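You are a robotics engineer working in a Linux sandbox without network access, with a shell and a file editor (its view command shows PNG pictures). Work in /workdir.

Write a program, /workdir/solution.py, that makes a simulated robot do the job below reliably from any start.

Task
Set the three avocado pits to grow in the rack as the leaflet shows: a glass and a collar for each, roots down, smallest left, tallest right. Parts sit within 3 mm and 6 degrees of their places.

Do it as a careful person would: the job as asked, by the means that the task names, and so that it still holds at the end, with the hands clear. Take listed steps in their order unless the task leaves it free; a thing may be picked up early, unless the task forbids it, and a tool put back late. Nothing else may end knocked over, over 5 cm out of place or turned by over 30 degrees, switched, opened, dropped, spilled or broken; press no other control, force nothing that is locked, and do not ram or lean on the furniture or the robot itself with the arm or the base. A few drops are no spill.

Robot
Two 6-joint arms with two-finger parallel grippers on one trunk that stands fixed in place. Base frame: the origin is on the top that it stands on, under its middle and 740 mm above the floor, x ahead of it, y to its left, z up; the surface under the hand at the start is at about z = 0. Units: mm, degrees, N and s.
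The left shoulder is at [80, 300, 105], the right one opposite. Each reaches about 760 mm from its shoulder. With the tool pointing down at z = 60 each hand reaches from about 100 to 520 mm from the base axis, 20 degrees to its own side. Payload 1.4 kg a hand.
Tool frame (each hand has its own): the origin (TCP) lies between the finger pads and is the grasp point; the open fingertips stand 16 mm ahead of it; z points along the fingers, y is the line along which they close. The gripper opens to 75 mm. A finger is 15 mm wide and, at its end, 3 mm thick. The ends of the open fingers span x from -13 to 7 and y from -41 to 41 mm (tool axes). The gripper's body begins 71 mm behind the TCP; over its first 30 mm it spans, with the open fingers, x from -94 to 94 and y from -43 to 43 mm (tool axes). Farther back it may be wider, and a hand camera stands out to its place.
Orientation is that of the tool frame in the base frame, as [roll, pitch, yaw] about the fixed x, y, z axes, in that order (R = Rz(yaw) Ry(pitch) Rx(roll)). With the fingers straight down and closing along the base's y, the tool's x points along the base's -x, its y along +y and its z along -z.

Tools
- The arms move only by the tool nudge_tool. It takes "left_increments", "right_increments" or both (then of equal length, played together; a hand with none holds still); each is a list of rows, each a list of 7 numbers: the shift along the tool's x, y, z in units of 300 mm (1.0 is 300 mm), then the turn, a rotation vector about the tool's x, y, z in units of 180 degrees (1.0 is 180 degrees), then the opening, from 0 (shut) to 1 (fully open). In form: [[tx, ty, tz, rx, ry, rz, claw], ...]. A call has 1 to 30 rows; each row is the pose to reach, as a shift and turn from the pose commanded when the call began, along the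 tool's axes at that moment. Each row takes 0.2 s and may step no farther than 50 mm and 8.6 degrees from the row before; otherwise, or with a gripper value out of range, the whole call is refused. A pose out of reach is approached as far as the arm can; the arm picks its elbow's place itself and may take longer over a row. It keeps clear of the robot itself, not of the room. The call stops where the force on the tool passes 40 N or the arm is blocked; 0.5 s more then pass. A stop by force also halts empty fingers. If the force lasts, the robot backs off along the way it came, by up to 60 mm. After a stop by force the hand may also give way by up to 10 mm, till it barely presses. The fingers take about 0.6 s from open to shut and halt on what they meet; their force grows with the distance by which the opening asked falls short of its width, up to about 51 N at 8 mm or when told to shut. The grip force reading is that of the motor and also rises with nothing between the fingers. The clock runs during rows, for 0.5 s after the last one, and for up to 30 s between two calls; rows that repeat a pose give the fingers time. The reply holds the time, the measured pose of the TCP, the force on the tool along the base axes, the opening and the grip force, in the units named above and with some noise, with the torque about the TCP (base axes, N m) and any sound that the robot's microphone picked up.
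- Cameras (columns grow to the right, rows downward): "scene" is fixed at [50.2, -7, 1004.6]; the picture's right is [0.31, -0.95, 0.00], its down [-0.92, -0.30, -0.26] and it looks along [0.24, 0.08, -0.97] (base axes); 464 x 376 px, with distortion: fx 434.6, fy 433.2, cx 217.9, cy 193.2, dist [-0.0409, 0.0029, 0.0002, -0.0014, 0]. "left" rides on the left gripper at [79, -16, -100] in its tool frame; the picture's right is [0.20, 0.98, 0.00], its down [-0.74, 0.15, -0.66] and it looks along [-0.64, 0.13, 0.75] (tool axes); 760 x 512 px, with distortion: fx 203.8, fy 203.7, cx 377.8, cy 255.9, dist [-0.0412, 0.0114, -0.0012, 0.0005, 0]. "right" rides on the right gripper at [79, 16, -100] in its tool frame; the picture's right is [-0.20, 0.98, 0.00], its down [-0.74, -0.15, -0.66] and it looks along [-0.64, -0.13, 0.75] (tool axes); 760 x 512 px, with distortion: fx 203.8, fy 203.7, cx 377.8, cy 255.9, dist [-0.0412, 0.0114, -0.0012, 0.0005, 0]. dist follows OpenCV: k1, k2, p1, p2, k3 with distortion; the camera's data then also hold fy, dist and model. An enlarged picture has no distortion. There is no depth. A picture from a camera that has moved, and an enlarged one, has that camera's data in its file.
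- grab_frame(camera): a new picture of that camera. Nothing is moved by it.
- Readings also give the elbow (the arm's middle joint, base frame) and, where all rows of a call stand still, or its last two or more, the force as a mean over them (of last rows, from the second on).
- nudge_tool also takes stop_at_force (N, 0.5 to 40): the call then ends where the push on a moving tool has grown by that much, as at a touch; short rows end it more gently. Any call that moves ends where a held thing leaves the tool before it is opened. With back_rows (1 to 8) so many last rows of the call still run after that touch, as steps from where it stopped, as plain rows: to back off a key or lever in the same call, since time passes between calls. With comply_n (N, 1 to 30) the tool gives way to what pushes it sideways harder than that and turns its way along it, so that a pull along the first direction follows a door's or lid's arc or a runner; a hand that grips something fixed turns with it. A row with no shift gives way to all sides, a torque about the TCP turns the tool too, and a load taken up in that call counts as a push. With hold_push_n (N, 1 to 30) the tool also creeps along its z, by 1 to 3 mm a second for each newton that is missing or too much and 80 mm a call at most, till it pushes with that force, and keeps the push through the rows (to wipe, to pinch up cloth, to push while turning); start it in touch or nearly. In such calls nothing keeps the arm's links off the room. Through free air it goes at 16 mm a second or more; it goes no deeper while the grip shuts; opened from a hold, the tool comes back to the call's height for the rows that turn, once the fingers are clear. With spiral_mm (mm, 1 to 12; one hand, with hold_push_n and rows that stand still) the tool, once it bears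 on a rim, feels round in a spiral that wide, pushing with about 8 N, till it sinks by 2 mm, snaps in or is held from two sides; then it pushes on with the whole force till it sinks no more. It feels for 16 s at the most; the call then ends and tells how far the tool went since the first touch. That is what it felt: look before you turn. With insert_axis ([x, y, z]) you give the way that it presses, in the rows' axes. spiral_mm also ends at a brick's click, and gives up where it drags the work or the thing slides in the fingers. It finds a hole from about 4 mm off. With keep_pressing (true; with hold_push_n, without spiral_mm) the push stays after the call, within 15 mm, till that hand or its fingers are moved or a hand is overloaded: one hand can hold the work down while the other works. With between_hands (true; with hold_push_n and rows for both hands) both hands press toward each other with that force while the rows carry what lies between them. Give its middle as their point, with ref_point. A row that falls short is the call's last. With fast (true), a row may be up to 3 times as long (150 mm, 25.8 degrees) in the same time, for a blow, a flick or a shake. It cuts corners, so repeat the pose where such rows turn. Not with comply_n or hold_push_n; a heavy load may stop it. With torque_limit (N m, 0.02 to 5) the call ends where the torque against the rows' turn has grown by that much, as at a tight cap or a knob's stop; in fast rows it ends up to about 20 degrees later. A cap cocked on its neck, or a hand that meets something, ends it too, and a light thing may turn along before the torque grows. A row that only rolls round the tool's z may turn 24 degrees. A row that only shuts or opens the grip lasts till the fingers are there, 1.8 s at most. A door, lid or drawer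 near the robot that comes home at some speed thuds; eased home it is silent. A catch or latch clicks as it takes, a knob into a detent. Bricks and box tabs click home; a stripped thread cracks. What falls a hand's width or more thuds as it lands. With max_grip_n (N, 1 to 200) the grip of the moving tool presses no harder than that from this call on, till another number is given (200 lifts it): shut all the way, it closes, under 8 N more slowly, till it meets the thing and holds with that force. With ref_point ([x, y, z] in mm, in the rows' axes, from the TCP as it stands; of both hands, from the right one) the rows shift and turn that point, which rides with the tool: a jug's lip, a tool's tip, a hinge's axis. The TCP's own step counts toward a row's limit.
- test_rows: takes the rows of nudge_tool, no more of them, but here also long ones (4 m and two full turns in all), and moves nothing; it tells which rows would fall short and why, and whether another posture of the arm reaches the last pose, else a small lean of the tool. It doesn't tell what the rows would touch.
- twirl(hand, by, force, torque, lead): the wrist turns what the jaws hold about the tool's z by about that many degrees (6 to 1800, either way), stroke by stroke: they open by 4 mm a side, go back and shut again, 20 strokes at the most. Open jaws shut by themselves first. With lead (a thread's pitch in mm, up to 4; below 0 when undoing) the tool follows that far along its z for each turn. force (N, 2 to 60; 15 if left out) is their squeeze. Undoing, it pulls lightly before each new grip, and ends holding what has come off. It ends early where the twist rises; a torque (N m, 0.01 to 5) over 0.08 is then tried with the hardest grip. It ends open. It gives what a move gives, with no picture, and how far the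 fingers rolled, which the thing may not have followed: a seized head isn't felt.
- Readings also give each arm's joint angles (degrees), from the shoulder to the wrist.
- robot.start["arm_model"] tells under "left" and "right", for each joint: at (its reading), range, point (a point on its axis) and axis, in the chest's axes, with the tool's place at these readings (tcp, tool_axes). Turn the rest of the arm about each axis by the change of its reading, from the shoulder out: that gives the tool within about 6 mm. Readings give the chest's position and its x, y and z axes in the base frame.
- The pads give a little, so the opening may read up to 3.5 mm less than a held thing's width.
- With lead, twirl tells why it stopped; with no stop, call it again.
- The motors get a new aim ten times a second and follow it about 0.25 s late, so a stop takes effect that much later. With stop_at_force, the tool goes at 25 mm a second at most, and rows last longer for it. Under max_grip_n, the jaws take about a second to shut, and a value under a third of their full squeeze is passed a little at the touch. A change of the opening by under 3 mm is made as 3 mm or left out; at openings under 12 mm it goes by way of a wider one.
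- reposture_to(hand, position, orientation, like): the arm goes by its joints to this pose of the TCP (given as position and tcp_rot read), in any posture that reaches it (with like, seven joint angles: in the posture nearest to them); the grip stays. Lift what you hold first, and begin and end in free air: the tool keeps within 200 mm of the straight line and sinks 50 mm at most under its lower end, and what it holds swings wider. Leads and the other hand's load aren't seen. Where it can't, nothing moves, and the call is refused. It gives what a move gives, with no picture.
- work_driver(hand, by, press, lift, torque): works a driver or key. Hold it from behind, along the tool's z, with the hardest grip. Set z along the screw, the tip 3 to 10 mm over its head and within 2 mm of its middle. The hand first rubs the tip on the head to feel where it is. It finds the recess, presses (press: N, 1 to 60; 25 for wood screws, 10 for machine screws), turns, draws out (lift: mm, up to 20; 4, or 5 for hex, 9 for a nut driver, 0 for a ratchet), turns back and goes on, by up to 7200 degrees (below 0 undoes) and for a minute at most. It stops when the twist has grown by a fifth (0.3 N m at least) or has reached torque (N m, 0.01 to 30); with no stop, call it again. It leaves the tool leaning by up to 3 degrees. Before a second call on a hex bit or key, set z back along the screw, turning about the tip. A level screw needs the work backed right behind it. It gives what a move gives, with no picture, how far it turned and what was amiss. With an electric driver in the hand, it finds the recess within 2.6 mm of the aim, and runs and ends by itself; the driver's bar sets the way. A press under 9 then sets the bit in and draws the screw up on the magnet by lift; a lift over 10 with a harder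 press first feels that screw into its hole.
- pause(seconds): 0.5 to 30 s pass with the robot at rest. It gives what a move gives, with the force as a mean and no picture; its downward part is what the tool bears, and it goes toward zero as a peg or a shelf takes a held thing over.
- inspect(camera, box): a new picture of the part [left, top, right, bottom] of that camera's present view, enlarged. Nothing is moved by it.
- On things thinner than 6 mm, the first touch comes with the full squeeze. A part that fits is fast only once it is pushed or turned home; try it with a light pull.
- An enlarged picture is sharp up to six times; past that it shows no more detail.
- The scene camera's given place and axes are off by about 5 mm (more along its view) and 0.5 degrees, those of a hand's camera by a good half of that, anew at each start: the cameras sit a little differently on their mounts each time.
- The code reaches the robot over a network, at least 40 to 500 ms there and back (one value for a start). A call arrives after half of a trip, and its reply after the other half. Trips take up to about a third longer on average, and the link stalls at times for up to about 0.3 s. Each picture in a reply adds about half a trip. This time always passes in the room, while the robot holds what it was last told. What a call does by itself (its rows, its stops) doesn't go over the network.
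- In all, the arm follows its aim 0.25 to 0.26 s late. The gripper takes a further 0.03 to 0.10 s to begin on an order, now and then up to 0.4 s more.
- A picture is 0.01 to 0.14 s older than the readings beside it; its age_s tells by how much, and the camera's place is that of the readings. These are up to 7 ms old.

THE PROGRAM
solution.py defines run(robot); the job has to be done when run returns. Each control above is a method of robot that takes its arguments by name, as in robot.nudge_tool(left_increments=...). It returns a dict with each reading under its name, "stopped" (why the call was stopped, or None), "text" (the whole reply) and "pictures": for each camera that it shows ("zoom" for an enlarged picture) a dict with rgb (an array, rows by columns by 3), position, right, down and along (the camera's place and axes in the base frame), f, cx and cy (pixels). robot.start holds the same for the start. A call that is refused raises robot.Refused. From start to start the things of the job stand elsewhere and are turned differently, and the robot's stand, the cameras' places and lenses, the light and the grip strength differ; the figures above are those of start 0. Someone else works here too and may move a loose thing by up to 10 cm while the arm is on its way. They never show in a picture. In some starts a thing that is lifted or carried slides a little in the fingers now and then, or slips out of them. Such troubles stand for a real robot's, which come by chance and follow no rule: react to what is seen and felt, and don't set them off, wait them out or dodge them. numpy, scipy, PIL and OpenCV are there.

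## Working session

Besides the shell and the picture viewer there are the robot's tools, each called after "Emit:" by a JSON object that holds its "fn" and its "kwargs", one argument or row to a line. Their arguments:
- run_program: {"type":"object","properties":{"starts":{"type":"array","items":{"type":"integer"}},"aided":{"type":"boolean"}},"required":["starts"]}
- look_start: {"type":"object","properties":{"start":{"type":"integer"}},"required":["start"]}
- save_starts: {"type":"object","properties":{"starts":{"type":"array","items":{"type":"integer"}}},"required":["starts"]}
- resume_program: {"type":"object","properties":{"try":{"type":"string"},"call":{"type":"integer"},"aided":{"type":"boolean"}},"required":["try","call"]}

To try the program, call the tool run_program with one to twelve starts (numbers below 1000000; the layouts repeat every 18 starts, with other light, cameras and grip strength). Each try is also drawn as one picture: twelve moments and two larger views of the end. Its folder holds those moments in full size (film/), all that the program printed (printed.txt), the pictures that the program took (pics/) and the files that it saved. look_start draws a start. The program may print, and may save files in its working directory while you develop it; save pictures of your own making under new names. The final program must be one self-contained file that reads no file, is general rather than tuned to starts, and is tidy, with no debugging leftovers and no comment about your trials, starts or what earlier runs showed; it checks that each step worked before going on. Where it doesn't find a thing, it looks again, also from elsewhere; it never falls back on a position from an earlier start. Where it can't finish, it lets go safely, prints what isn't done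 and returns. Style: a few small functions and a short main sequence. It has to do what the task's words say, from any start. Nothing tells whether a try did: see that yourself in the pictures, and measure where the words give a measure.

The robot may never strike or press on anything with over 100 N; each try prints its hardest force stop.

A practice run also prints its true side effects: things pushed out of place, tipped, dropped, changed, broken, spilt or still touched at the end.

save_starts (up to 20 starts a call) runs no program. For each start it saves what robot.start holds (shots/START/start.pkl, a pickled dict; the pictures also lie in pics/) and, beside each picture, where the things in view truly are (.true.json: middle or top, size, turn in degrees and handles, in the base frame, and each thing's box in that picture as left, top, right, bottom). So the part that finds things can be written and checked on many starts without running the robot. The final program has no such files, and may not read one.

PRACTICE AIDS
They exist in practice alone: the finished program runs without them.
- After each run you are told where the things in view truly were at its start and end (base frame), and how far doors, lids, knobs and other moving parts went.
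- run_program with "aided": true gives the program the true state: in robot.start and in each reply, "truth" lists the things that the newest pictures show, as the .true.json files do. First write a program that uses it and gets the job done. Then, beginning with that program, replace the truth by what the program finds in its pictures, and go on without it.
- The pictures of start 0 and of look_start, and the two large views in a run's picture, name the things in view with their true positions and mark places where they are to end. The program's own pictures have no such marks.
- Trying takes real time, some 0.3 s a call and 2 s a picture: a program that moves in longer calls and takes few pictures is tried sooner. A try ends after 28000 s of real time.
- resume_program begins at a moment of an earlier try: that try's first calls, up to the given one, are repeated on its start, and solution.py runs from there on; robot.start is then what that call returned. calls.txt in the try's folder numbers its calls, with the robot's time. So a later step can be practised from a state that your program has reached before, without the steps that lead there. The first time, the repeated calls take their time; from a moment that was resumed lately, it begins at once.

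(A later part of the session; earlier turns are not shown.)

```bash
cd /workdir; cat src/00_head.py src/10_pose.py src/20_shape.py src/60_look.py
```

```text
"""Set three avocado pits to grow in the sprouting rack.

The outlines of known shapes are fitted to the pictures. One Kalman filter takes
these fits and keeps both the places of the things and the errors of the arms
and cameras. Grips and paths are planned on that estimate, and each part is
looked at before it is taken, while it is held and after it is let go.

Units are mm, degrees and N. A pose is a 4 x 4 matrix; most functions also take
a stack of them.
"""
from collections import namedtuple
from contextlib import suppress
from itertools import accumulate, islice, product

import cv2
import numpy as np
from scipy import ndimage
from scipy.spatial.transform import Rotation

X, Y, Z = 0, 1, 2


class Setback(Exception):
    """A step did not work out; the job may go on after a new look."""


class Blocked(Setback):
    """There is no free way for a move, and nothing has moved."""


# ------------------------------------------------------------------------ poses

def shift(position):
    position = np.asarray(position, float)
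    pose = np.tile(np.eye(4), position.shape[:-1] + (1, 1))
    pose[..., :3, 3] = position
    return pose


def slide(axis, distance):
    return shift(np.multiply.outer(distance, np.eye(3)[axis]))


def turn(axis, degrees):
    angle = np.radians(degrees)
    pose = np.tile(np.eye(4), np.shape(angle) + (1, 1))
    i, j = (axis + 1) % 3, (axis + 2) % 3
    pose[..., i, i] = pose[..., j, j] = np.cos(angle)
    pose[..., j, i], pose[..., i, j] = np.sin(angle), -np.sin(angle)
    return pose


def inverse(pose):
    result = np.array(pose)
    result[..., :3, :3] = np.swapaxes(pose[..., :3, :3], -1, -2)
    result[..., :3, 3:] = -result[..., :3, :3] @ pose[..., :3, 3:]
    return result


def moved(pose, points):
    """Points (n x 3) given in the pose's frame, in the frame around it."""
    rotation = np.swapaxes(pose[..., :3, :3], -1, -2)
    return np.asarray(points, float) @ rotation + pose[..., None, :3, 3]


def from_twist(twist):
    """The pose for a shift and a rotation vector."""
    pose = shift(twist[..., :3])
    pose[..., :3, :3] = Rotation.from_rotvec(twist[..., 3:], degrees=True).as_matrix()
    return pose


def twist_between(start, end):
    """Shift and rotation vector from one pose to another, in the first one's axes."""
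    step = inverse(start) @ end
    rotation = Rotation.from_matrix(step[..., :3, :3]).as_rotvec(degrees=True)
    return np.concatenate([step[..., :3, 3], rotation], -1)


def length(vectors):
    return np.sqrt(np.einsum("...i,...i", vectors, vectors))


def unit(vectors):
    return vectors / (length(vectors)[..., None] + 1e-9)


def tilt(pose):
    return np.degrees(np.arccos(np.clip(pose[..., Z, Z], -1, 1)))


# ----------------------------------------------------------------------- shapes

# A colour is (red - green, green - blue) over the brightness, how far a pixel of
# it may stray from that, and the least step that its outline shows.
WOOD = (0.115, 0.11, 0.145, 0.02)
CLAY = (0.19, 0.078, 0.165, 0.02)
SEED = (0.15, 0.115, 0.15, 0.015)
ROOT = (0.035, 0.075, 0.07, 0.015)
STEM = (0.06, 0.14, 0.11, 0.02)
PRINT = (0.07, 0.07, 0.1, 0.02)
GLASS = (-0.05, 0.03, 9.0, 0.003)

# Short pieces of edge: where they are, how they run, the normals of the two
# faces that meet there, the colour inside, and whether the edge also shows
# where it is no outline.
Edges = namedtuple("Edges", "points tangents normals colours creases")
# distance: signed distance function. rests: the poses in which it is left on the
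# table. falls: those in which a fall may leave it as well. balls: spheres
# (x, y, z, r) that fill it. middle: the height of its middle.
Shape = namedtuple("Shape", "distance edges colour rests falls balls middle",
                   defaults=[(), None, 0])


def joined(parts):
    return Edges(*(np.concatenate(column) for column in zip(*parts)))


def edge_pieces(points, tangents, first, second, colour, crease=False):
    points, tangents, first, second = np.broadcast_arrays(points, tangents, first, second)
    count = len(points)
    return Edges(points, tangents, np.stack([first, second], 1),
                 np.tile(colour, (count, 1)), np.full(count, crease))


def straight_edge(start, end, first, second):
    run = np.subtract(end, start, dtype=float)
    points = np.linspace(start, end, int(length(run) / 5) + 2)[1:-1]
    return edge_pieces(points, unit(run), first, second, WOOD)


def around(radius, height, offset=0.0):
    angles = np.radians(np.arange(0, 360, 7.5) + offset)
    return np.c_[radius * np.cos(angles), radius * np.sin(angles), np.full(48, height)]


def round_edge(corner, first, second, colour, crease=False, centre=(0, 0, 0)):
    """A circle; the corner and the two normals are given as (radial, axial)."""
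    edges = edge_pieces(around(*corner) + centre, around(1, 0, 90), around(*first),
                        around(*second), colour, crease)
    return Edges(*(column[::int(6 / corner[0]) + 1] for column in edges))


def turned_edges(profile, colour, creases=(), pitch=2.5):
    """Edges of a body of revolution, from its (radius, height) line going up."""
    profile = np.array(profile, float)
    runs = np.diff(profile, axis=0)
    normals = unit(runs)[:, ::-1] * (1, -1)
    parts = [round_edge(profile[i], normals[i - 1], normals[i], colour, i in creases)
             for i in range(1, len(runs))]
    for start, run, normal in zip(profile, runs, normals):
        count = int(length(run) / pitch) + 1
        for part in (np.arange(count) + 0.5) / count:
            parts.append(edge_pieces(
                around(*(start + part * run), 3.75), around(*unit(run), 3.75),
                around(*normal), around(*normal, 7.5), colour))
    return joined(parts)


def turned_distance(profile):
    """Signed distance to a body of revolution, tabulated near its section."""
    low, high, fine = np.array([-90, -120]), np.array([90, 160]), 4
    section = np.vstack([profile, np.array(profile)[::-1] * (-1, 1)])
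    mask = np.zeros((fine * (high - low) + 1)[::-1], np.uint8)
    cv2.fillPoly(mask, [np.rint((section - low) * fine).astype(np.int32)], 1)
    table = (ndimage.distance_transform_edt(1 - mask)
             - ndimage.distance_transform_edt(mask)) / fine

    def distance(points):
        place = np.stack([length(points[..., :2]), points[..., Z]], -1)
        near = np.clip(place, low, high)
        cell = np.rint((near - low) * fine).astype(int)
        listed = table[cell[..., 1], cell[..., 0]]
        return np.copysign(np.hypot(listed, length(place - near)), listed)
    return distance


def box_distance(points, centre, half):
    beyond = np.abs(points - centre) - half
    return length(np.maximum(beyond, 0)) + np.minimum(beyond.max(-1), 0)


def ball_distance(points, centres, radii):
    squares = (length(points)[..., None] ** 2 + length(centres)[..., None, :] ** 2
               - 2 * points @ np.swapaxes(centres, -1, -2))
    return (np.sqrt(np.abs(squares)) - radii).min(-1)


def ball_row(start, end, radius, count):
    return np.c_[np.linspace(start, end, count), np.full(count, radius)]


def ball_ring(radius, height, size):
    return np.c_[around(radius - size, height)[::6], np.full(8, size)]


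def tipped(profile, middle, tilts, pitch=15):
    """Poses of a body of revolution on the table, at these tilts and all ways round."""
    poses = np.array([turn(Z, way) @ turn(Y, angle) @ slide(Z, -middle) for angle in tilts
                      for way in range(0, 360 if angle % 180 else 1, pitch)])
    lowest = moved(poses, np.insert(profile, Y, 0, axis=1))[..., Z].min(1)
    return list(slide(Z, -lowest) @ poses)


HOLE_PITCH, HOLE_RADIUS, RACK_FLOOR, RACK_TOP, COLLAR_TOP = 78, 20.6, 20, 82, 24


def rack_distance(points):
    folded = np.concatenate([np.abs(points[..., :2]), points[..., 2:]], -1)
    off_hole = np.minimum(folded[..., X], np.abs(folded[..., X] - HOLE_PITCH))
    top = np.maximum(box_distance(folded, (0, 0, 77), (130, 32, 5)),
                     HOLE_RADIUS - np.hypot(off_hole, folded[..., Y]))
    base = box_distance(folded, (0, 0, 11), (130, 45, 9))
    post = box_distance(folded, (123, 0, 46), (7, 32, 26))
    return np.minimum(top, np.minimum(base, post))


def rack_shape():
    """The origin is under the middle; the labelled front looks along -y."""
    parts = []
    for (width, z, up), side in product(
            [(31.9, 81.8, 1), (31.9, 72.3, -1), (44.8, 19.5, 1), (44.8, 2.5, -1)], (-1, 1)):
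        x, y = 129.75 * side, width * side
        parts.append(straight_edge((-x, y, z), (x, y, z), (0, 0, up), (0, side, 0)))
        parts.append(straight_edge((x, -y, z), (x, y, z), (0, 0, up), (side, 0, 0)))
    for end, side in product((-1, 1), repeat=2):
        x, y = 129.75 * end, 31.8 * side
        parts.append(straight_edge((x, y, 20), (x, y, 82), (end, 0, 0), (0, side, 0)))
    for x, (z, up) in product((-HOLE_PITCH, 0, HOLE_PITCH), [(82, 1), (72.3, -1)]):
        parts.append(round_edge((HOLE_RADIUS, z), (0, up), (-1, 0), WOOD, up > 0, (x, 0, 0)))
    return Shape(rack_distance, joined(parts), WOOD, turn(Z, np.arange(0, 180, 6)))


def glass_shape():
    """The origin is in the middle of the foot."""
    profile = [(0, 0), (18.8, 0), (20, 1.2), (20, 90), (0, 90)]
    bore = [(0, 5.7), (17.2, 5.7), (17.2, 84)]
    edges = [turned_edges(profile, GLASS), turned_edges(bore, GLASS),
             round_edge((17.2, 90), (0, 1), (-1, 0), GLASS)]
    balls = [ball_row((0, 0, 20), (0, 0, 70), 20, 4), ball_ring(20, 4, 4), ball_ring(20, 86, 4)]
    return Shape(turned_distance(profile), joined(edges), GLASS, [np.eye(4)],
                 tipped(profile, 45, [90, 180, 70, 110]), np.vstack(balls), 45)


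def collar_shape():
    """The origin is in the middle of the foot."""
    profile = [(7, 4), (7, 0), (14.7, 0), (16.3, 2), (16.3, 9), (23.5, 9), (27, 12.6), (27, 23),
               (26, 24), (23, 24), (7, 8), (7, 4)]
    balls = [ball_ring(27.5, 17, 8), ball_ring(17, 8, 8)]
    return Shape(turned_distance(profile), turned_edges(profile, CLAY, creases=[1, 2, 9]), CLAY,
                 [np.eye(4)], tipped(profile, 12, [180, 25, 55, 90, 125, 155], 30),
                 np.vstack(balls), 12)


def pit_shape(root_end, stem_end, leafy=False):
    """The origin is the centre of the seed's round end; the stem points along z."""
    seed = [(2.3, -18.2), (6, -17.3), (12.3, -13.8), (16.8, -7.5), (18.4, -0.5), (17.3, 7.8),
            (14, 15.5), (8.8, 22), (2, 25.5)]
    root = [(0, root_end), (1.3, root_end), seed[0]]
    stem = [seed[-1], (1.7, stem_end), (0, stem_end)]
    crown = [(11, stem_end + 14), (12, stem_end + 28), (0, stem_end + 28)]
    edges = [turned_edges(seed, SEED), turned_edges(root, ROOT, pitch=4)]
    balls = [[(0, 0, 0, 18), (0, 0, 11, 14)], ball_row((0, 0, root_end + 2), (0, 0, -25), 2, 6)]
    if stem_end > 30:
        edges.append(turned_edges(stem[:2] if leafy else stem, STEM))
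        balls.append(ball_row((0, 0, 31), (0, 0, stem_end - 2), 2, 5))
    if leafy:
        balls.append([(0, 0, stem_end + 18, 13)])
    profile = root + seed + (stem[:2] + crown if leafy else stem)
    return Shape(turned_distance(profile), joined(edges), SEED,
                 slide(Z, -0.7) @ tipped(seed, 0, [90]), tipped(seed, 0, [70, 110]),
                 np.vstack(balls))


def leaflet_shape():
    """A slanted board on a prop; the origin is in the middle of its lower edge."""
    slant = turn(X, -30)

    def distance(points):
        return box_distance(moved(inverse(slant), points), (0, 200, 153), (210, 200, 153))
    middles = zip([-150, -50, 50, 150] * 2, [197, 187, 184, 180, 44, 36, 56, 66])
    drawings = []
    for (x, z), angle in product(middles, np.radians(np.arange(0, 360, 15))):
        outward = np.array([np.cos(angle), 0, np.sin(angle)])
        point, normal = moved(slant, [outward * (44, 0, 17) + (x, 0, z), outward])
        drawings.append(edge_pieces([point], normal, normal, normal, PRINT))
    return Shape(distance, joined(drawings), PRINT, turn(Z, np.arange(-130, -50, 3)))


# ---------------------------------------------------------------------- looking

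def meets(thing, points, rays):
    pose = thing.pose()
    return ray_hits(thing.shape.distance, moved(inverse(pose), points),
                    unit(rays) @ pose[:3, :3], length(rays))


def hidden_from(cell, eye, points, but=None, arms=None):
    """Which points an arm or a thing keeps an eye from seeing."""
    rays = eye - points
    hidden = ray_hits(trunk_distance, points, unit(rays), 0.8 * length(rays))
    for thing in cell.things(but):
        if thing.shape.colour != GLASS or but:
            hidden |= meets(thing, points, rays)
    for arm, joints in arms or [(arm, arm.joints) for arm in cell.arms]:
        centres, radii = arm.balls(joints, arm.felt_gap)
        apart = length(centres - eye)
        along = np.clip(unit(-rays) @ (centres - eye).T, 0, length(rays)[:, None])
        misses = length(eye - along[..., None] * unit(rays)[:, None] - centres)
        hidden |= ((misses < radii * (1.1 + radii / 200) + 2) & (apart > radii + 25)).any(1)
    return hidden


def hidden_in(cell, camera, but=None):
    """Tests points in a camera's frame: are they hidden, and is a brown thing behind them?"""
    pose = camera.pose()

    def test(seen):
        points, backed = moved(pose, seen), np.zeros(len(seen), bool)
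        for thing in cell.things(but):
            if thing.shape.colour in (WOOD, CLAY, SEED):
                backed |= meets(thing, points, 400 * unit(points - pose[:3, 3]))
        return hidden_from(cell, pose[:3, 3], points, but), backed
    return test


def outline_points(thing):
    return moved(thing.pose(), thing.shape.edges.points[::7])


def close_picture(cell, camera, points, margin):
    """An enlarged picture of these points with so many mm around them, if they show."""
    view, seen = camera.view, moved(inverse(camera.pose()), points)
    seen = seen[view.contains(view.project(seen))]
    if not len(seen):
        return None
    pixels = view.project(seen)
    half = np.ptp(pixels, axis=0) / 2 + margin * view.focal / np.median(seen[:, Z])
    half = view.size * np.clip(np.max(half / view.size), 1 / 12, 1 / 2)
    middle = np.clip((pixels.min(0) + pixels.max(0)) / 2, half, view.size - half)
    box = np.rint(np.r_[middle - half, middle + half]).astype(int).tolist()
    return Picture(cell.robot.inspect(camera=camera.name, box=box)["pictures"]["zoom"], camera)


def observe(cell, picture, thing):
    """Correct the estimate by how a thing shows; tells whether its outline was found.

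    The answer is None where too little of the thing is in sight.
    """
    if not picture:
        return None
    camera, estimate = picture.camera, cell.estimate
    block = np.union1d(camera.blocks(), thing.blocks())

    def seen_pose():
        return inverse(camera.pose()) @ thing.pose()

    hidden = hidden_in(cell, camera, thing)
    jacobian = estimate.jacobian(seen_pose, block)
    expected = 2 * estimate.spread_of(jacobian) + np.diag(spread(1, 0.5) ** 2)
    slack = jacobian[:, thing.block] * thing.freedom
    fit = fit_outline(picture, thing.shape, seen_pose(), expected, hidden)
    for size in (1, 6):
        if fit.count and fit.share < 0.85:
            prior = expected + size * slack @ slack.T
            looser = fit_outline(picture, thing.shape, seen_pose(), prior, hidden)
            fit = looser if looser.share > fit.share + 0.05 + 12 / fit.count else fit
    found = bool(fit.share > (0.78 if thing is cell.rack else 0.62))
    if found:
        measured = seen_pose() @ from_twist(fit.offset)
        noise = fit.noise + np.diag(spread(0.1, 0.1) ** 2)
        if estimate.surprise(jacobian, fit.offset, noise) > 25:
            estimate.loosen(thing.block, thing.freedom / 2)
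            if camera.carrier:
                estimate.loosen(camera.carrier.play, 2 * Arm.PLAY)
        noise *= max(1, estimate.surprise(jacobian, fit.offset, noise) / 12)
        estimate.update(seen_pose, block, measured, noise)
    return found if found or fit.count > 50 else None


def look(cell, camera, things, margin=15):
    """Observe these things in one enlarged picture; tells for each whether it was seen."""
    picture = close_picture(cell, camera, np.vstack([outline_points(t) for t in things]), margin)
    return [observe(cell, picture, thing) for thing in things]


def cameras_of(cell):
    return [arm.camera for arm in cell.arms] + [cell.scene]


def look_all_round(cell, things):
    """Look with every camera; tells for each thing whether most that could saw it."""
    answers = zip(*[look(cell, camera, things) for camera in cameras_of(cell)])
    return [seen.count(True) >= seen.count(False) if set(seen) != {None} else None
            for seen in answers]


def keep_track(cell):
    """Make sure that nothing on the table or on top of the glasses has been moved."""
    tops = [part for step, part in cell.placed.items() if step >= 3 and step + 3 not in cell.placed]
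    things = [thing for thing in cell.things(but=cell.leaflet) if not thing.carrier] + tops
    seen = dict(zip(things, look(cell, cell.scene, things)))
    if len(tops) > 1 and all(seen[part] for part in tops):
        seen[cell.rack] = True
    for thing in things:
        if not seen[thing] and look_all_round(cell, [thing]) == [False]:
            cell.lose(thing)
            raise Setback(f"the {thing.name} isn't where it was")


def viewpoint(arm, target, distance, slant):
    """The point so far over a target, on a line that slants toward the arm's foot."""
    x, y = arm.foot[:2, 3] - target[:2]
    return target + distance * (turn(Z, np.degrees(np.arctan2(y, x))) @ turn(Y, slant))[:3, Z]


def random_postures(cell):
    low, high = (-70, -50, 35, -75, 30, -100), (90, 60, 160, 80, 150, 100)
    return cell.random.uniform(low, high, (30000, 6))


def go_and_face(cell, arm, points, eye, keep_off=()):
    """Bring an arm's camera near this eye point if it can, with a free sight of these points.

    keep_off lists postures that the other arm is going to take.
    """
    other = cell.other(arm)
    postures = np.vstack([arm.joints, random_postures(cell)])
    cameras = arm.links(postures)[-1] @ arm.camera.local
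    aimed = unit(moved(inverse(cameras), [points.mean(0)])[:, 0]) @ (0, -0.4, 0.92) > 0.95
    postures, eyes = postures[aimed], cameras[aimed, :3, 3]
    room = clearances(cell, arm, postures, arm.felt_gap).min(-1)
    centres, radii = arm.balls(postures, arm.felt_gap)
    for joints in keep_off:
        apart = ball_distance(centres, *other.balls(joints, FULL_GAP)) - radii
        room = np.fmin(room, apart.min(-1) - 20)
    way = length(postures - arm.joints)
    costs = length(eyes - eye) + 0.4 * way + 40 * (way > 0)
    free = np.flatnonzero((room > 35) & (joint_margin(postures) > 5))
    nearest = sorted(free, key=costs.item)[:40]
    for index in nearest:
        arms = [(arm, postures[index]), (other, other.joints)]
        costs[index] += 600 * hidden_from(cell, eyes[index], points, arms=arms).mean()
    for index in sorted(nearest, key=costs.item)[:4]:
        with suppress(Blocked):
            if way[index]:
                travel(cell, arm, postures[index])
            return
```

```bash
cd /workdir; cat src/70_find.py src/40_pic.py
```

```text
# ---------------------------------------------------------------------- finding

TABLE = np.mgrid[-16:720:6, -750:750:6, 0:1].reshape(3, -1).T.astype(float)
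ON_RACK = np.mgrid[-126:127:6, -30:31:6, RACK_TOP:111:14].reshape(3, -1).T
RAISED, LOOKOUT = np.array([(0, -10, 85, 72, 90, 0), (0, -15, 80, 82, 60, 80)])
ON_TABLE, PROPPED = np.array([4, 4, 0.3, 0.5, 0.5, 5]), spread(4, 8)


def mask_known(cell, picture):
    """Which pixels show neither an arm nor a thing that has been found."""
    mask, eye = np.ones(picture.rgb.shape[:2], np.float32), inverse(picture.pose)
    for thing in cell.things(but=cell.leaflet):
        seen = moved(eye, outline_points(thing))
        if np.all(seen[:, Z] > 0):
            hull = cv2.convexHull(picture.project(seen).astype(np.int32))
            cv2.fillConvexPoly(mask, hull, 0)
    for centres, radii in picture.arm_balls:
        for centre, radius in zip(moved(eye, centres), radii):
            if centre[Z] > radius + 25:
                size = int(radius * picture.focal[0] / centre[Z])
                cv2.circle(mask, picture.project(centre).astype(int).tolist(), size, 0, -1)
    return cv2.erode(mask, np.ones((5, 5)))


def likeness(picture, colour):
    """How well each pixel has this hue and about this strength of colour, from 0 to 1."""
    tint = chroma(cv2.blur(picture.rgb, (3, 3))) @ (1, 1j) / complex(*colour[:2])
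    return (passes(np.abs(tint) / 0.35) * (1 - passes(np.abs(tint) / 2))
            * (1 - passes(np.abs(np.angle(tint)) / (0.6 if colour == GLASS else 0.22))))


def marks(shape):
    """Some points just within a shape's edges, and as many just outside them."""
    edges = shape.edges
    chosen = np.flatnonzero((edges.colours == shape.colour).all(1))
    chosen = np.random.default_rng(0).permutation(chosen)[:100]
    points, outward = edges.points[chosen], unit(edges.normals[chosen].sum(1))
    return np.vstack([points + step * outward for step in (-4, max(8, np.ptp(points) / 10))])


def likely_poses(cell, pictures, shape, fallen=False):
    """For each spot where the pictures agree on the shape's colour, its best poses there."""
    rests, spots = shape.rests, TABLE
    if fallen and cell.rack.known:
        rests, spots = [*rests, *shape.falls], np.vstack([spots, moved(cell.rack.pose(), ON_RACK)])
    if cell.leaflet.known:
        spots = spots[cell.leaflet.distance(spots) > 0]
    layers = [np.dstack([likeness(picture, shape.colour), np.ones(picture.size[::-1])])
              * mask_known(cell, picture)[..., None] for picture in pictures]

    def coloured(points):
        total = 0
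        for picture, layer in zip(pictures, layers):
            pixels = picture.project(moved(inverse(picture.pose), points)).astype(np.float32)
            total += cv2.remap(layer, pixels, None, cv2.INTER_NEAREST).mean(1)
        return total[:, 0] / (total[:, 1] + 0.2)

    points, scores = marks(shape), np.zeros((len(rests), len(spots)))
    for score, rest in zip(scores, rests):
        inside, outside = np.split(moved(rest, points), 2)
        likely = coloured(spots[:, None] + inside[:6]) > 0.3
        if likely.any():
            score[likely] = (coloured(spots[likely, None] + inside)
                             - coloured(spots[likely, None] + outside))
    while scores.max() > 0.15:
        near = length(spots - spots[scores.max(0).argmax()]) < 36
        yield [shift(spots[np.argmax(score * near)]) @ rests[index]
               for index in np.argsort(-scores[:, near].max(1))
               if (score := scores[index])[near].max() > 0.8 * scores.max()]
        scores[:, near] = 0


def best_cameras(cell, points):
    """The two cameras that have the nearest, steepest and freest sight of these points."""
    def merit(camera):
        eye, seen = camera.pose()[:3, 3], moved(inverse(camera.pose()), points)
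        shown = camera.view.contains(camera.view.project(seen)) & ~hidden_from(cell, eye, points)
        return shown.mean() ** 3 * camera.view.focal[0] * eye[Z] / length(seen.mean(0)) ** 2
    return sorted(cameras_of(cell), key=merit)[:0:-1]


def support(fit):
    """How many more pieces of outline speak for a fit than against it."""
    return fit.count * (fit.share - 2 * (1 - fit.share))


def freedom_at(rest):
    return PROPPED if round(tilt(rest)) % 90 or rest[Z, 3] > 91 else ON_TABLE


def evidence_for(cell, picture, thing, pose):
    """The support for a lost thing near this pose; a propped pose needs more."""
    camera = picture.camera

    def seen_pose():
        return inverse(camera.pose()) @ thing.pose()

    thing.put(pose, 1.5 * freedom_at(pose))
    keep_heading(cell)
    jacobian = cell.estimate.jacobian(seen_pose, np.r_[camera.blocks(), thing.block])
    fit = fit_outline(picture, thing.shape, seen_pose(), cell.estimate.spread_of(jacobian),
                      hidden_in(cell, camera, thing))
    thing.local = None
    return support(fit) - 0.15 * fit.count * (freedom_at(pose) is PROPPED)


def identify(cell, things, poses, carrier=None):
    """Look closely at a spot, and put there the one of these things that fits, if one does."""
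    points = moved(np.array(poses), things[-1].shape.edges.points[::40]).reshape(-1, 3)
    pictures = [picture for camera in best_cameras(cell, points[::len(poses)])
                if (picture := close_picture(cell, camera, points, 30))]
    guesses = list(product({thing.name: thing for thing in things}.values(), poses))
    evidence = [sum(evidence_for(cell, picture, thing, pose) for picture in pictures)
                for thing, pose in guesses]
    if max(evidence) > 40:
        thing, pose = guesses[np.argmax(evidence)]
        thing.put(pose, freedom_at(pose), carrier)
        keep_heading(cell)
        if any([observe(cell, picture, thing) for picture in pictures]):
            cell.extent = np.maximum(cell.extent, (outline_points(thing) @ BEARINGS.T).max(0))
        else:
            thing.forget()


def find(cell, pictures, colour):
    """Seek the lost things of a colour where it shows, and then in their places in the rack."""
    def lost():
        return [thing for thing in cell.lost() if thing.shape.colour == colour]
    fallen = any(thing.last_seen is not None for thing in lost())
    for poses in islice(likely_poses(cell, pictures, lost()[0].shape, fallen), len(lost()) + 2):
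        if lost():
            identify(cell, lost(), poses)
    if cell.heading is not None and cell.rack.known:
        for step in cell.open_steps():
            if lost() and cell.parts[step].shape.colour == colour:
                identify(cell, lost(), [cell.place(step)], cell.bearer(step))


def check_ends(cell, camera, glass):
    """Make sure from close by which end of a glass is open."""
    picture = close_picture(cell, camera, outline_points(glass), 15)
    poses = glass.pose() @ [np.eye(4), slide(Z, 2 * glass.shape.middle) @ turn(Y, 180)]
    as_thought, reversed_ = (
        support(fit_outline(picture, glass.shape, inverse(camera.pose()) @ pose,
                            np.diag(spread(0.5, 0.5) ** 2), hidden_in(cell, camera, glass)))
        for pose in poses)
    if reversed_ > as_thought:
        glass.put(poses[1], glass.freedom, glass.carrier)
        raise Setback("the glass is the other way round")


def overview(cell, camera):
    """A wide picture, with the camera's place checked against the rack."""
    if cell.rack.known and look(cell, camera, [cell.rack], 50) == [False]:
        keep_track(cell)
    picture = Picture(cell.robot.grab_frame(camera=camera.name)["pictures"][camera.name], camera)
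    picture.arm_balls = [arm.balls(arm.joints, arm.felt_gap) for arm in cell.arms]
    return picture


def first_look(cell):
    """Raise both hands, and find the rack and the leaflet."""
    for swing in (0, -20, 20):
        for arm in cell.arms:
            follow(cell, arm, np.array([arm.joints, RAISED, (swing, *LOOKOUT[1:])]), 30)
        if not cell.rack.known:
            find(cell, [overview(cell, camera) for camera in cameras_of(cell)], WOOD)
        if cell.rack.known:
            pictures = [overview(cell, camera) for camera in cameras_of(cell)]
            for poses in likely_poses(cell, pictures, cell.leaflet.shape):
                cell.leaflet.put(poses[0], ON_TABLE)
                return
    raise Setback("the rack and its leaflet aren't to be seen")


def search(cell):
    """Look over the table, from ever other places, until all things are found.

    The loose pits are sought together, since one may have knocked another away.
    """
    pictures, pit_lost = [], any(thing.shape.colour == SEED for thing in cell.lost())
    for thing in cell.things():
        if pit_lost and thing.shape.colour == SEED and not thing.carrier:
            cell.lose(thing)
    for scatter, slant in ((10, 10), (40, 50), (80, 10), (100, 50), (100, 10), (140, 10)):
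        for arm in cell.arms:
            target = cell.lost()[0].last_seen
            if target is None:
                target = cell.rack.pose()[:3, 3] + (0, 170 * arm.side, 0)
            target = target + cell.random.normal(0, scatter, 3) * (1, 1, 0)
            eye = cell.random.normal(viewpoint(arm, target, 380, slant), scatter)
            go_and_face(cell, arm, target + around(150, 20)[::4], eye)
        pictures += [overview(cell, camera) for camera in cameras_of(cell)]
        for colour in (WOOD, SEED, CLAY, GLASS):
            wanted = any(thing.shape.colour == colour for thing in cell.lost())
            if wanted and (cell.rack.known or colour == WOOD):
                find(cell, pictures[-6:], colour)
        if not cell.lost():
            return
    raise Setback(f"the {cell.lost()[0].name} isn't to be seen")


def keep_heading(cell):
    """The rack's outline is the same both ways round; turn its frame to the known heading."""
    if cell.heading is not None and cell.rack.known and cell.heading @ cell.rack.pose()[:3, X] < 0:
        cell.rack.local = cell.rack.local @ turn(Z, 180)


def lettering(cell, picture, side):
    """Above zero if the rack's base is much more streaked under the holes than between them.

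    It is zero where that side is hidden, too far off or seen too much edge on.
    """
    x, z = np.meshgrid(np.arange(-126, 126, 0.5), np.arange(7, 15))
    points = moved(cell.rack.pose(), np.stack([x, np.full(x.shape, 45 * side), z], -1))
    seen = moved(inverse(picture.camera.pose()), points)
    strip = np.log(picture.sample(picture.project(seen)).sum(-1) + 1)
    streaks = np.mean((ndimage.gaussian_filter(strip, 1)
                       - ndimage.gaussian_filter(strip, (1, 6))) ** 2, 0)
    covered, _ = hidden_in(cell, picture.camera)(seen[4])
    shown = picture.contains(picture.project(seen[4])) & ~covered
    off_hole = np.abs((x[0] + HOLE_PITCH / 2) % HOLE_PITCH - HOLE_PITCH / 2)
    under, between = shown & (off_hole < 22), shown & (off_hole > 33)
    to_eye = picture.pose[:3, 3] - points.mean((0, 1))
    facing = side * cell.rack.pose()[:3, Y] @ unit(to_eye)
    if under.sum() < 80 or between.sum() < 25 or facing < max(0.25, length(to_eye) / 1100):
        return 0
    return np.log(np.median(streaks[under]) / np.median(streaks[between])) - 1.2


def read_side(cell, side):
    """Look at one long side of the rack; tells how much it looks lettered."""
    strip = moved(cell.rack.pose(), [(x, 47 * side, 11) for x in range(-120, 121, 20)])
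    eye = moved(cell.rack.pose(), [(0, 220 * side, 200)])[0] + cell.random.normal(0, 20, 3)
    arm = min(cell.arms, key=lambda arm: length(arm.reading_at(RAISED)[:3, 3] - eye))
    go_and_face(cell, arm, strip, eye)
    picture = close_picture(cell, arm.camera, outline_points(cell.rack), 25)
    return lettering(cell, picture, side) if observe(cell, picture, cell.rack) else 0


def find_heading(cell):
    """Left and right are as seen from the rack's labelled side."""
    evidence = 0
    for _ in range(3):
        evidence += read_side(cell, -1) - read_side(cell, 1)
        if abs(evidence) > 1:
            cell.heading = np.sign(evidence) * cell.rack.pose()[:3, X]
            keep_heading(cell)
            return
        keep_track(cell)
    raise Setback("the rack's labels aren't to be seen")


def find_all(cell):
    if not cell.leaflet.known:
        first_look(cell)
    if cell.lost():
        search(cell)
    if cell.heading is None:
        find_heading(cell)
    keep_track(cell)


# --------------------------------------------------------------------- pictures

def given_pose(data):
    pose = shift(data["position"])
    axes = np.array([data["right"], data["down"], data["along"]]).T
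    pose[:3, :3] = Rotation.from_matrix(axes).as_matrix()
    return pose


def grey_balance(rgb):
    """Channel gains that make the commonest bright colour, the table's, grey."""
    pixels = cv2.blur(rgb.astype(np.float32), (5, 5))[::4, ::4].reshape(-1, 3) + 1
    pixels = pixels[(pixels.min(1) >= np.median(pixels.min(1))) & (pixels.max(1) < 250)]
    return 1 / np.median(pixels / pixels.mean(1, keepdims=True), axis=0)


def chroma(rgb):
    return -np.diff(rgb, axis=-1) / (rgb.sum(-1, keepdims=True) + 20)


class Picture:
    """A picture in balanced colours, with the lens of the camera that took it."""

    def __init__(self, data, camera):
        self.camera, self.pose = camera, camera.pose()
        self.rgb = (data["rgb"] * camera.balance).astype(np.float32)
        self.grain = np.median(np.abs(np.diff(self.rgb[::3, ::2], axis=1))) * 0.8 + 0.3
        self.size = np.array(self.rgb.shape[1::-1])
        self.focal = np.array([data["f"], data.get("fy", data["f"])])
        self.centre = np.array([data["cx"], data["cy"]])
        self.distortion = data.get("dist", np.zeros(5))
        self.arm_balls = []

    def project(self, points):
        """Pixels of points that are given in the camera's frame."""
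        slopes = np.clip(points[..., :2] / np.maximum(points[..., 2:], 1e-3), -4, 4)
        x, y = np.moveaxis(slopes, -1, 0)
        k1, k2, p1, p2, k3 = self.distortion
        r2 = x * x + y * y
        radial = 1 + r2 * (k1 + r2 * (k2 + r2 * k3))
        bent = [x * radial + 2 * p1 * x * y + p2 * (r2 + 2 * x * x),
                y * radial + 2 * p2 * x * y + p1 * (r2 + 2 * y * y)]
        return np.stack(bent, -1) * self.focal + self.centre

    def contains(self, pixels, border=3):
        return ((pixels >= border) & (pixels < self.size - border)).all(-1)

    def sample(self, pixels):
        grid = pixels.astype(np.float32)
        return cv2.remap(self.rgb, grid, None, cv2.INTER_LINEAR, borderMode=cv2.BORDER_REPLICATE)


class Camera(Thing):
    """A camera that sits a little off its given place, in the room or on an arm."""

    def __init__(self, estimate, name, start, arm=None):
        super().__init__(estimate, name)
        data = start["pictures"][name]
        self.put(given_pose(data), spread(2.5, 0.3) if arm else spread(8, 0.5), arm)
        self.balance = grey_balance(data["rgb"])
        self.view = Picture(data, self)


def ray_hits(distance, starts, directions, lengths):
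    """Which of these rays enter the shape that has this distance function."""
    travelled, hit = np.full(len(starts), 1.5), np.zeros(len(starts), bool)
    for _ in range(22):
        free = distance(starts + directions * np.minimum(travelled, lengths)[:, None])
        hit |= free < -0.7
        travelled += np.maximum(free, 0) + 1.5
    return hit


def visible_edges(shape, seen_pose, picture, hidden):
    """The edges of a shape that show at this pose in the camera's frame."""
    edges = shape.edges
    to_eye = inverse(seen_pose)[:3, 3] - edges.points
    facing = np.einsum("nki,ni->nk", edges.normals, to_eye) > 0
    outline = facing[:, 0] != facing[:, 1]
    chosen = np.flatnonzero(outline | (edges.creases & facing[:, 0]))
    seen = moved(seen_pose, edges.points[chosen])
    rays = to_eye[chosen]
    covered, backed = hidden(seen)
    if shape.colour == GLASS:
        backed = np.zeros(len(seen), bool)
    else:
        inner = ray_hits(shape.distance, edges.points[chosen], -unit(rays), 300) | ~outline[chosen]
        covered |= ray_hits(shape.distance, edges.points[chosen], unit(rays), length(rays))
        covered |= inner & ~edges.creases[chosen]
        backed |= inner
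    keep = np.flatnonzero(picture.contains(picture.project(seen)) & ~covered)
    spots = np.rint(unit(seen[keep]) * length(seen_pose[:3, 3]) / 2)
    keep = keep[np.unique(spots, axis=0, return_index=True)[1]]
    return Edges(*(column[chosen[keep]] for column in edges[:4]), backed[keep])


def edge_lines(picture, edges, seen_pose):
    """Pixels of the edges, their outward normals, and their motion with the pose."""
    def pixels_at(points, pose=seen_pose):
        return picture.project(moved(pose, points))
    pixels = pixels_at(edges.points)
    normals = unit(pixels_at(edges.points + 0.1 * edges.tangents) - pixels)[:, ::-1] * (1, -1)
    outward = pixels_at(edges.points + 0.1 * edges.normals.sum(1)) - pixels
    normals *= np.where((outward * normals).sum(1) < 0, -1, 1)[:, None]
    probes = pixels_at(edges.points, seen_pose @ from_twist(0.01 * np.eye(6)))
    return pixels, normals, ((probes - pixels) * normals).sum(-1).T / 0.01


def passes(ratio):
    """A soft test of whether a ratio is over one."""
    return 1 - 1 / (1 + np.maximum(ratio, 0) ** 4)


def edge_evidence(picture, edges, pixels, normals, reach):
    """Offsets along each normal, and how much each looks like that edge."""
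    pitch = max(0.5, reach / 60)
    offsets = np.arange(-reach - 3, reach + 3.1, pitch)
    lines = pixels[:, None] + normals[:, None] * offsets[:, None]
    along = normals[:, None, ::-1] * (1, -1)
    rgb = np.mean([picture.sample(lines + along * k) for k in range(-3, 4)], 0)
    rgb = ndimage.gaussian_filter1d(rgb, 0.6 / pitch, 1, mode="nearest")
    slope = length(np.gradient(rgb, pitch, axis=1))
    span = max(1, round(2.5 / pitch))
    steepest = ndimage.maximum_filter1d(slope, 2 * span + 1, 1)
    sharp = passes(steepest / (picture.grain + 0.012 * rgb.mean(-1)))
    peak = (slope / (steepest + 1e-9)) ** 4
    peak /= ndimage.convolve1d(peak, np.ones(2 * span + 1), 1) + 1e-9
    strangeness = length(chroma(rgb) - edges.colours[:, None, :2])
    strangeness = ndimage.uniform_filter1d(strangeness, span, 1)
    inside, outside = np.roll(strangeness, span, 1), np.roll(strangeness, -span, 1)
    tolerance, least_step = edges.colours[:, 2:3], edges.colours[:, 3:4]
    stepped = np.where(edges.creases[:, None], 0.7, passes((outside - inside) / least_step))
    evidence = peak * sharp * stepped * (inside < tolerance)
    return offsets[span:-span], evidence[:, span:-span]


def match_edges(evidence, offsets, expected, width):
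    """For each edge, the offset near the expected one and the trust in it."""
    window = np.exp(-0.5 * ((offsets[:, None] - offsets) / width) ** 2)
    cells = np.rint(np.interp(expected, offsets, np.arange(len(offsets)))).astype(int)
    rows = np.arange(len(evidence))
    total = (evidence @ window)[rows, cells] * (np.abs(expected) < offsets[-1]) + 1e-9
    moment = (evidence * offsets @ window)[rows, cells]
    return np.clip(moment / total, offsets[0], offsets[-1]), total / (total + 0.3)


def best_step(evidence, offsets, jacobian, stiffness, offset):
    """The change of pose that meets the most edges, sought from many starts."""
    reach = offsets[-1]
    scatter = np.linalg.inv(stiffness + jacobian.T @ jacobian * 25 / len(jacobian) / reach ** 2)
    steps = PROBES @ np.linalg.cholesky(scatter).T
    for width in np.maximum(np.geomspace(reach / 5, reach / 16, 8), 1.2):
        found, trust = match_edges(evidence, offsets, steps @ jacobian.T, width)
        weighted = jacobian.T * trust[:, None] / width ** 2
        pull = weighted @ found[..., None] - stiffness @ offset[:, None]
        steps = np.linalg.solve(weighted @ jacobian + stiffness, pull)[..., 0]
    strain = np.einsum("ki,ij,kj->k", steps + offset, stiffness, steps + offset)
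    return steps[np.argmax(trust.sum(1) - strain / 2)]


# offset: twist from the expected pose. noise: its covariance. share: how much of
# the outline that should show was found. count: how many pieces that outline has.
Fit = namedtuple("Fit", "offset noise share count")
NO_FIT = Fit(np.zeros(6), np.eye(6), 0.0, 0)
PROBES = np.random.default_rng(0).normal(size=(48, 6)) * np.linspace(0, 1.5, 48)[:, None]


def fit_outline(picture, shape, seen_pose, prior, hidden):
    """Pull a shape onto the edges in the picture, from coarse to fine."""
    stiffness, offset = np.linalg.inv(prior), np.zeros(6)
    for scale in (3, 1.8, 0.6, 0):
        pose = seen_pose @ from_twist(offset)
        edges = visible_edges(shape, pose, picture, hidden)
        if len(edges.points) < 25:
            return NO_FIT
        pixels, normals, jacobian = edge_lines(picture, edges, pose)
        doubt = np.sqrt(np.einsum("ni,ij,nj->n", jacobian, prior, jacobian))
        reach = 4 + scale * min(np.percentile(doubt, 80), 50)
        offsets, evidence = edge_evidence(picture, edges, pixels, normals, reach)
        step = best_step(evidence, offsets, jacobian, stiffness, offset)
        offset = twist_between(seen_pose, pose @ from_twist(step))
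    per_mm = length(jacobian[:, :3])
    trust = match_edges(evidence, offsets, jacobian @ step, max(1.2, 0.4 * np.median(per_mm)))[1]
    # Neighbouring pieces err together, so that more of them tell little more.
    variances = (0.3 ** 2 + (0.2 * per_mm) ** 2) * (4 + len(trust) / 25)
    weighted = jacobian.T * trust / variances
    noise = np.linalg.inv(weighted @ jacobian + 1e-4 * np.eye(6))
    if_thicker = noise @ weighted @ (0.3 + 0.2 * per_mm)
    share = np.average(trust > 0.45, weights=np.where(edges.creases, 0.3, 1))
    return Fit(offset, noise + np.outer(if_thicker, if_thicker), share, len(trust))
```

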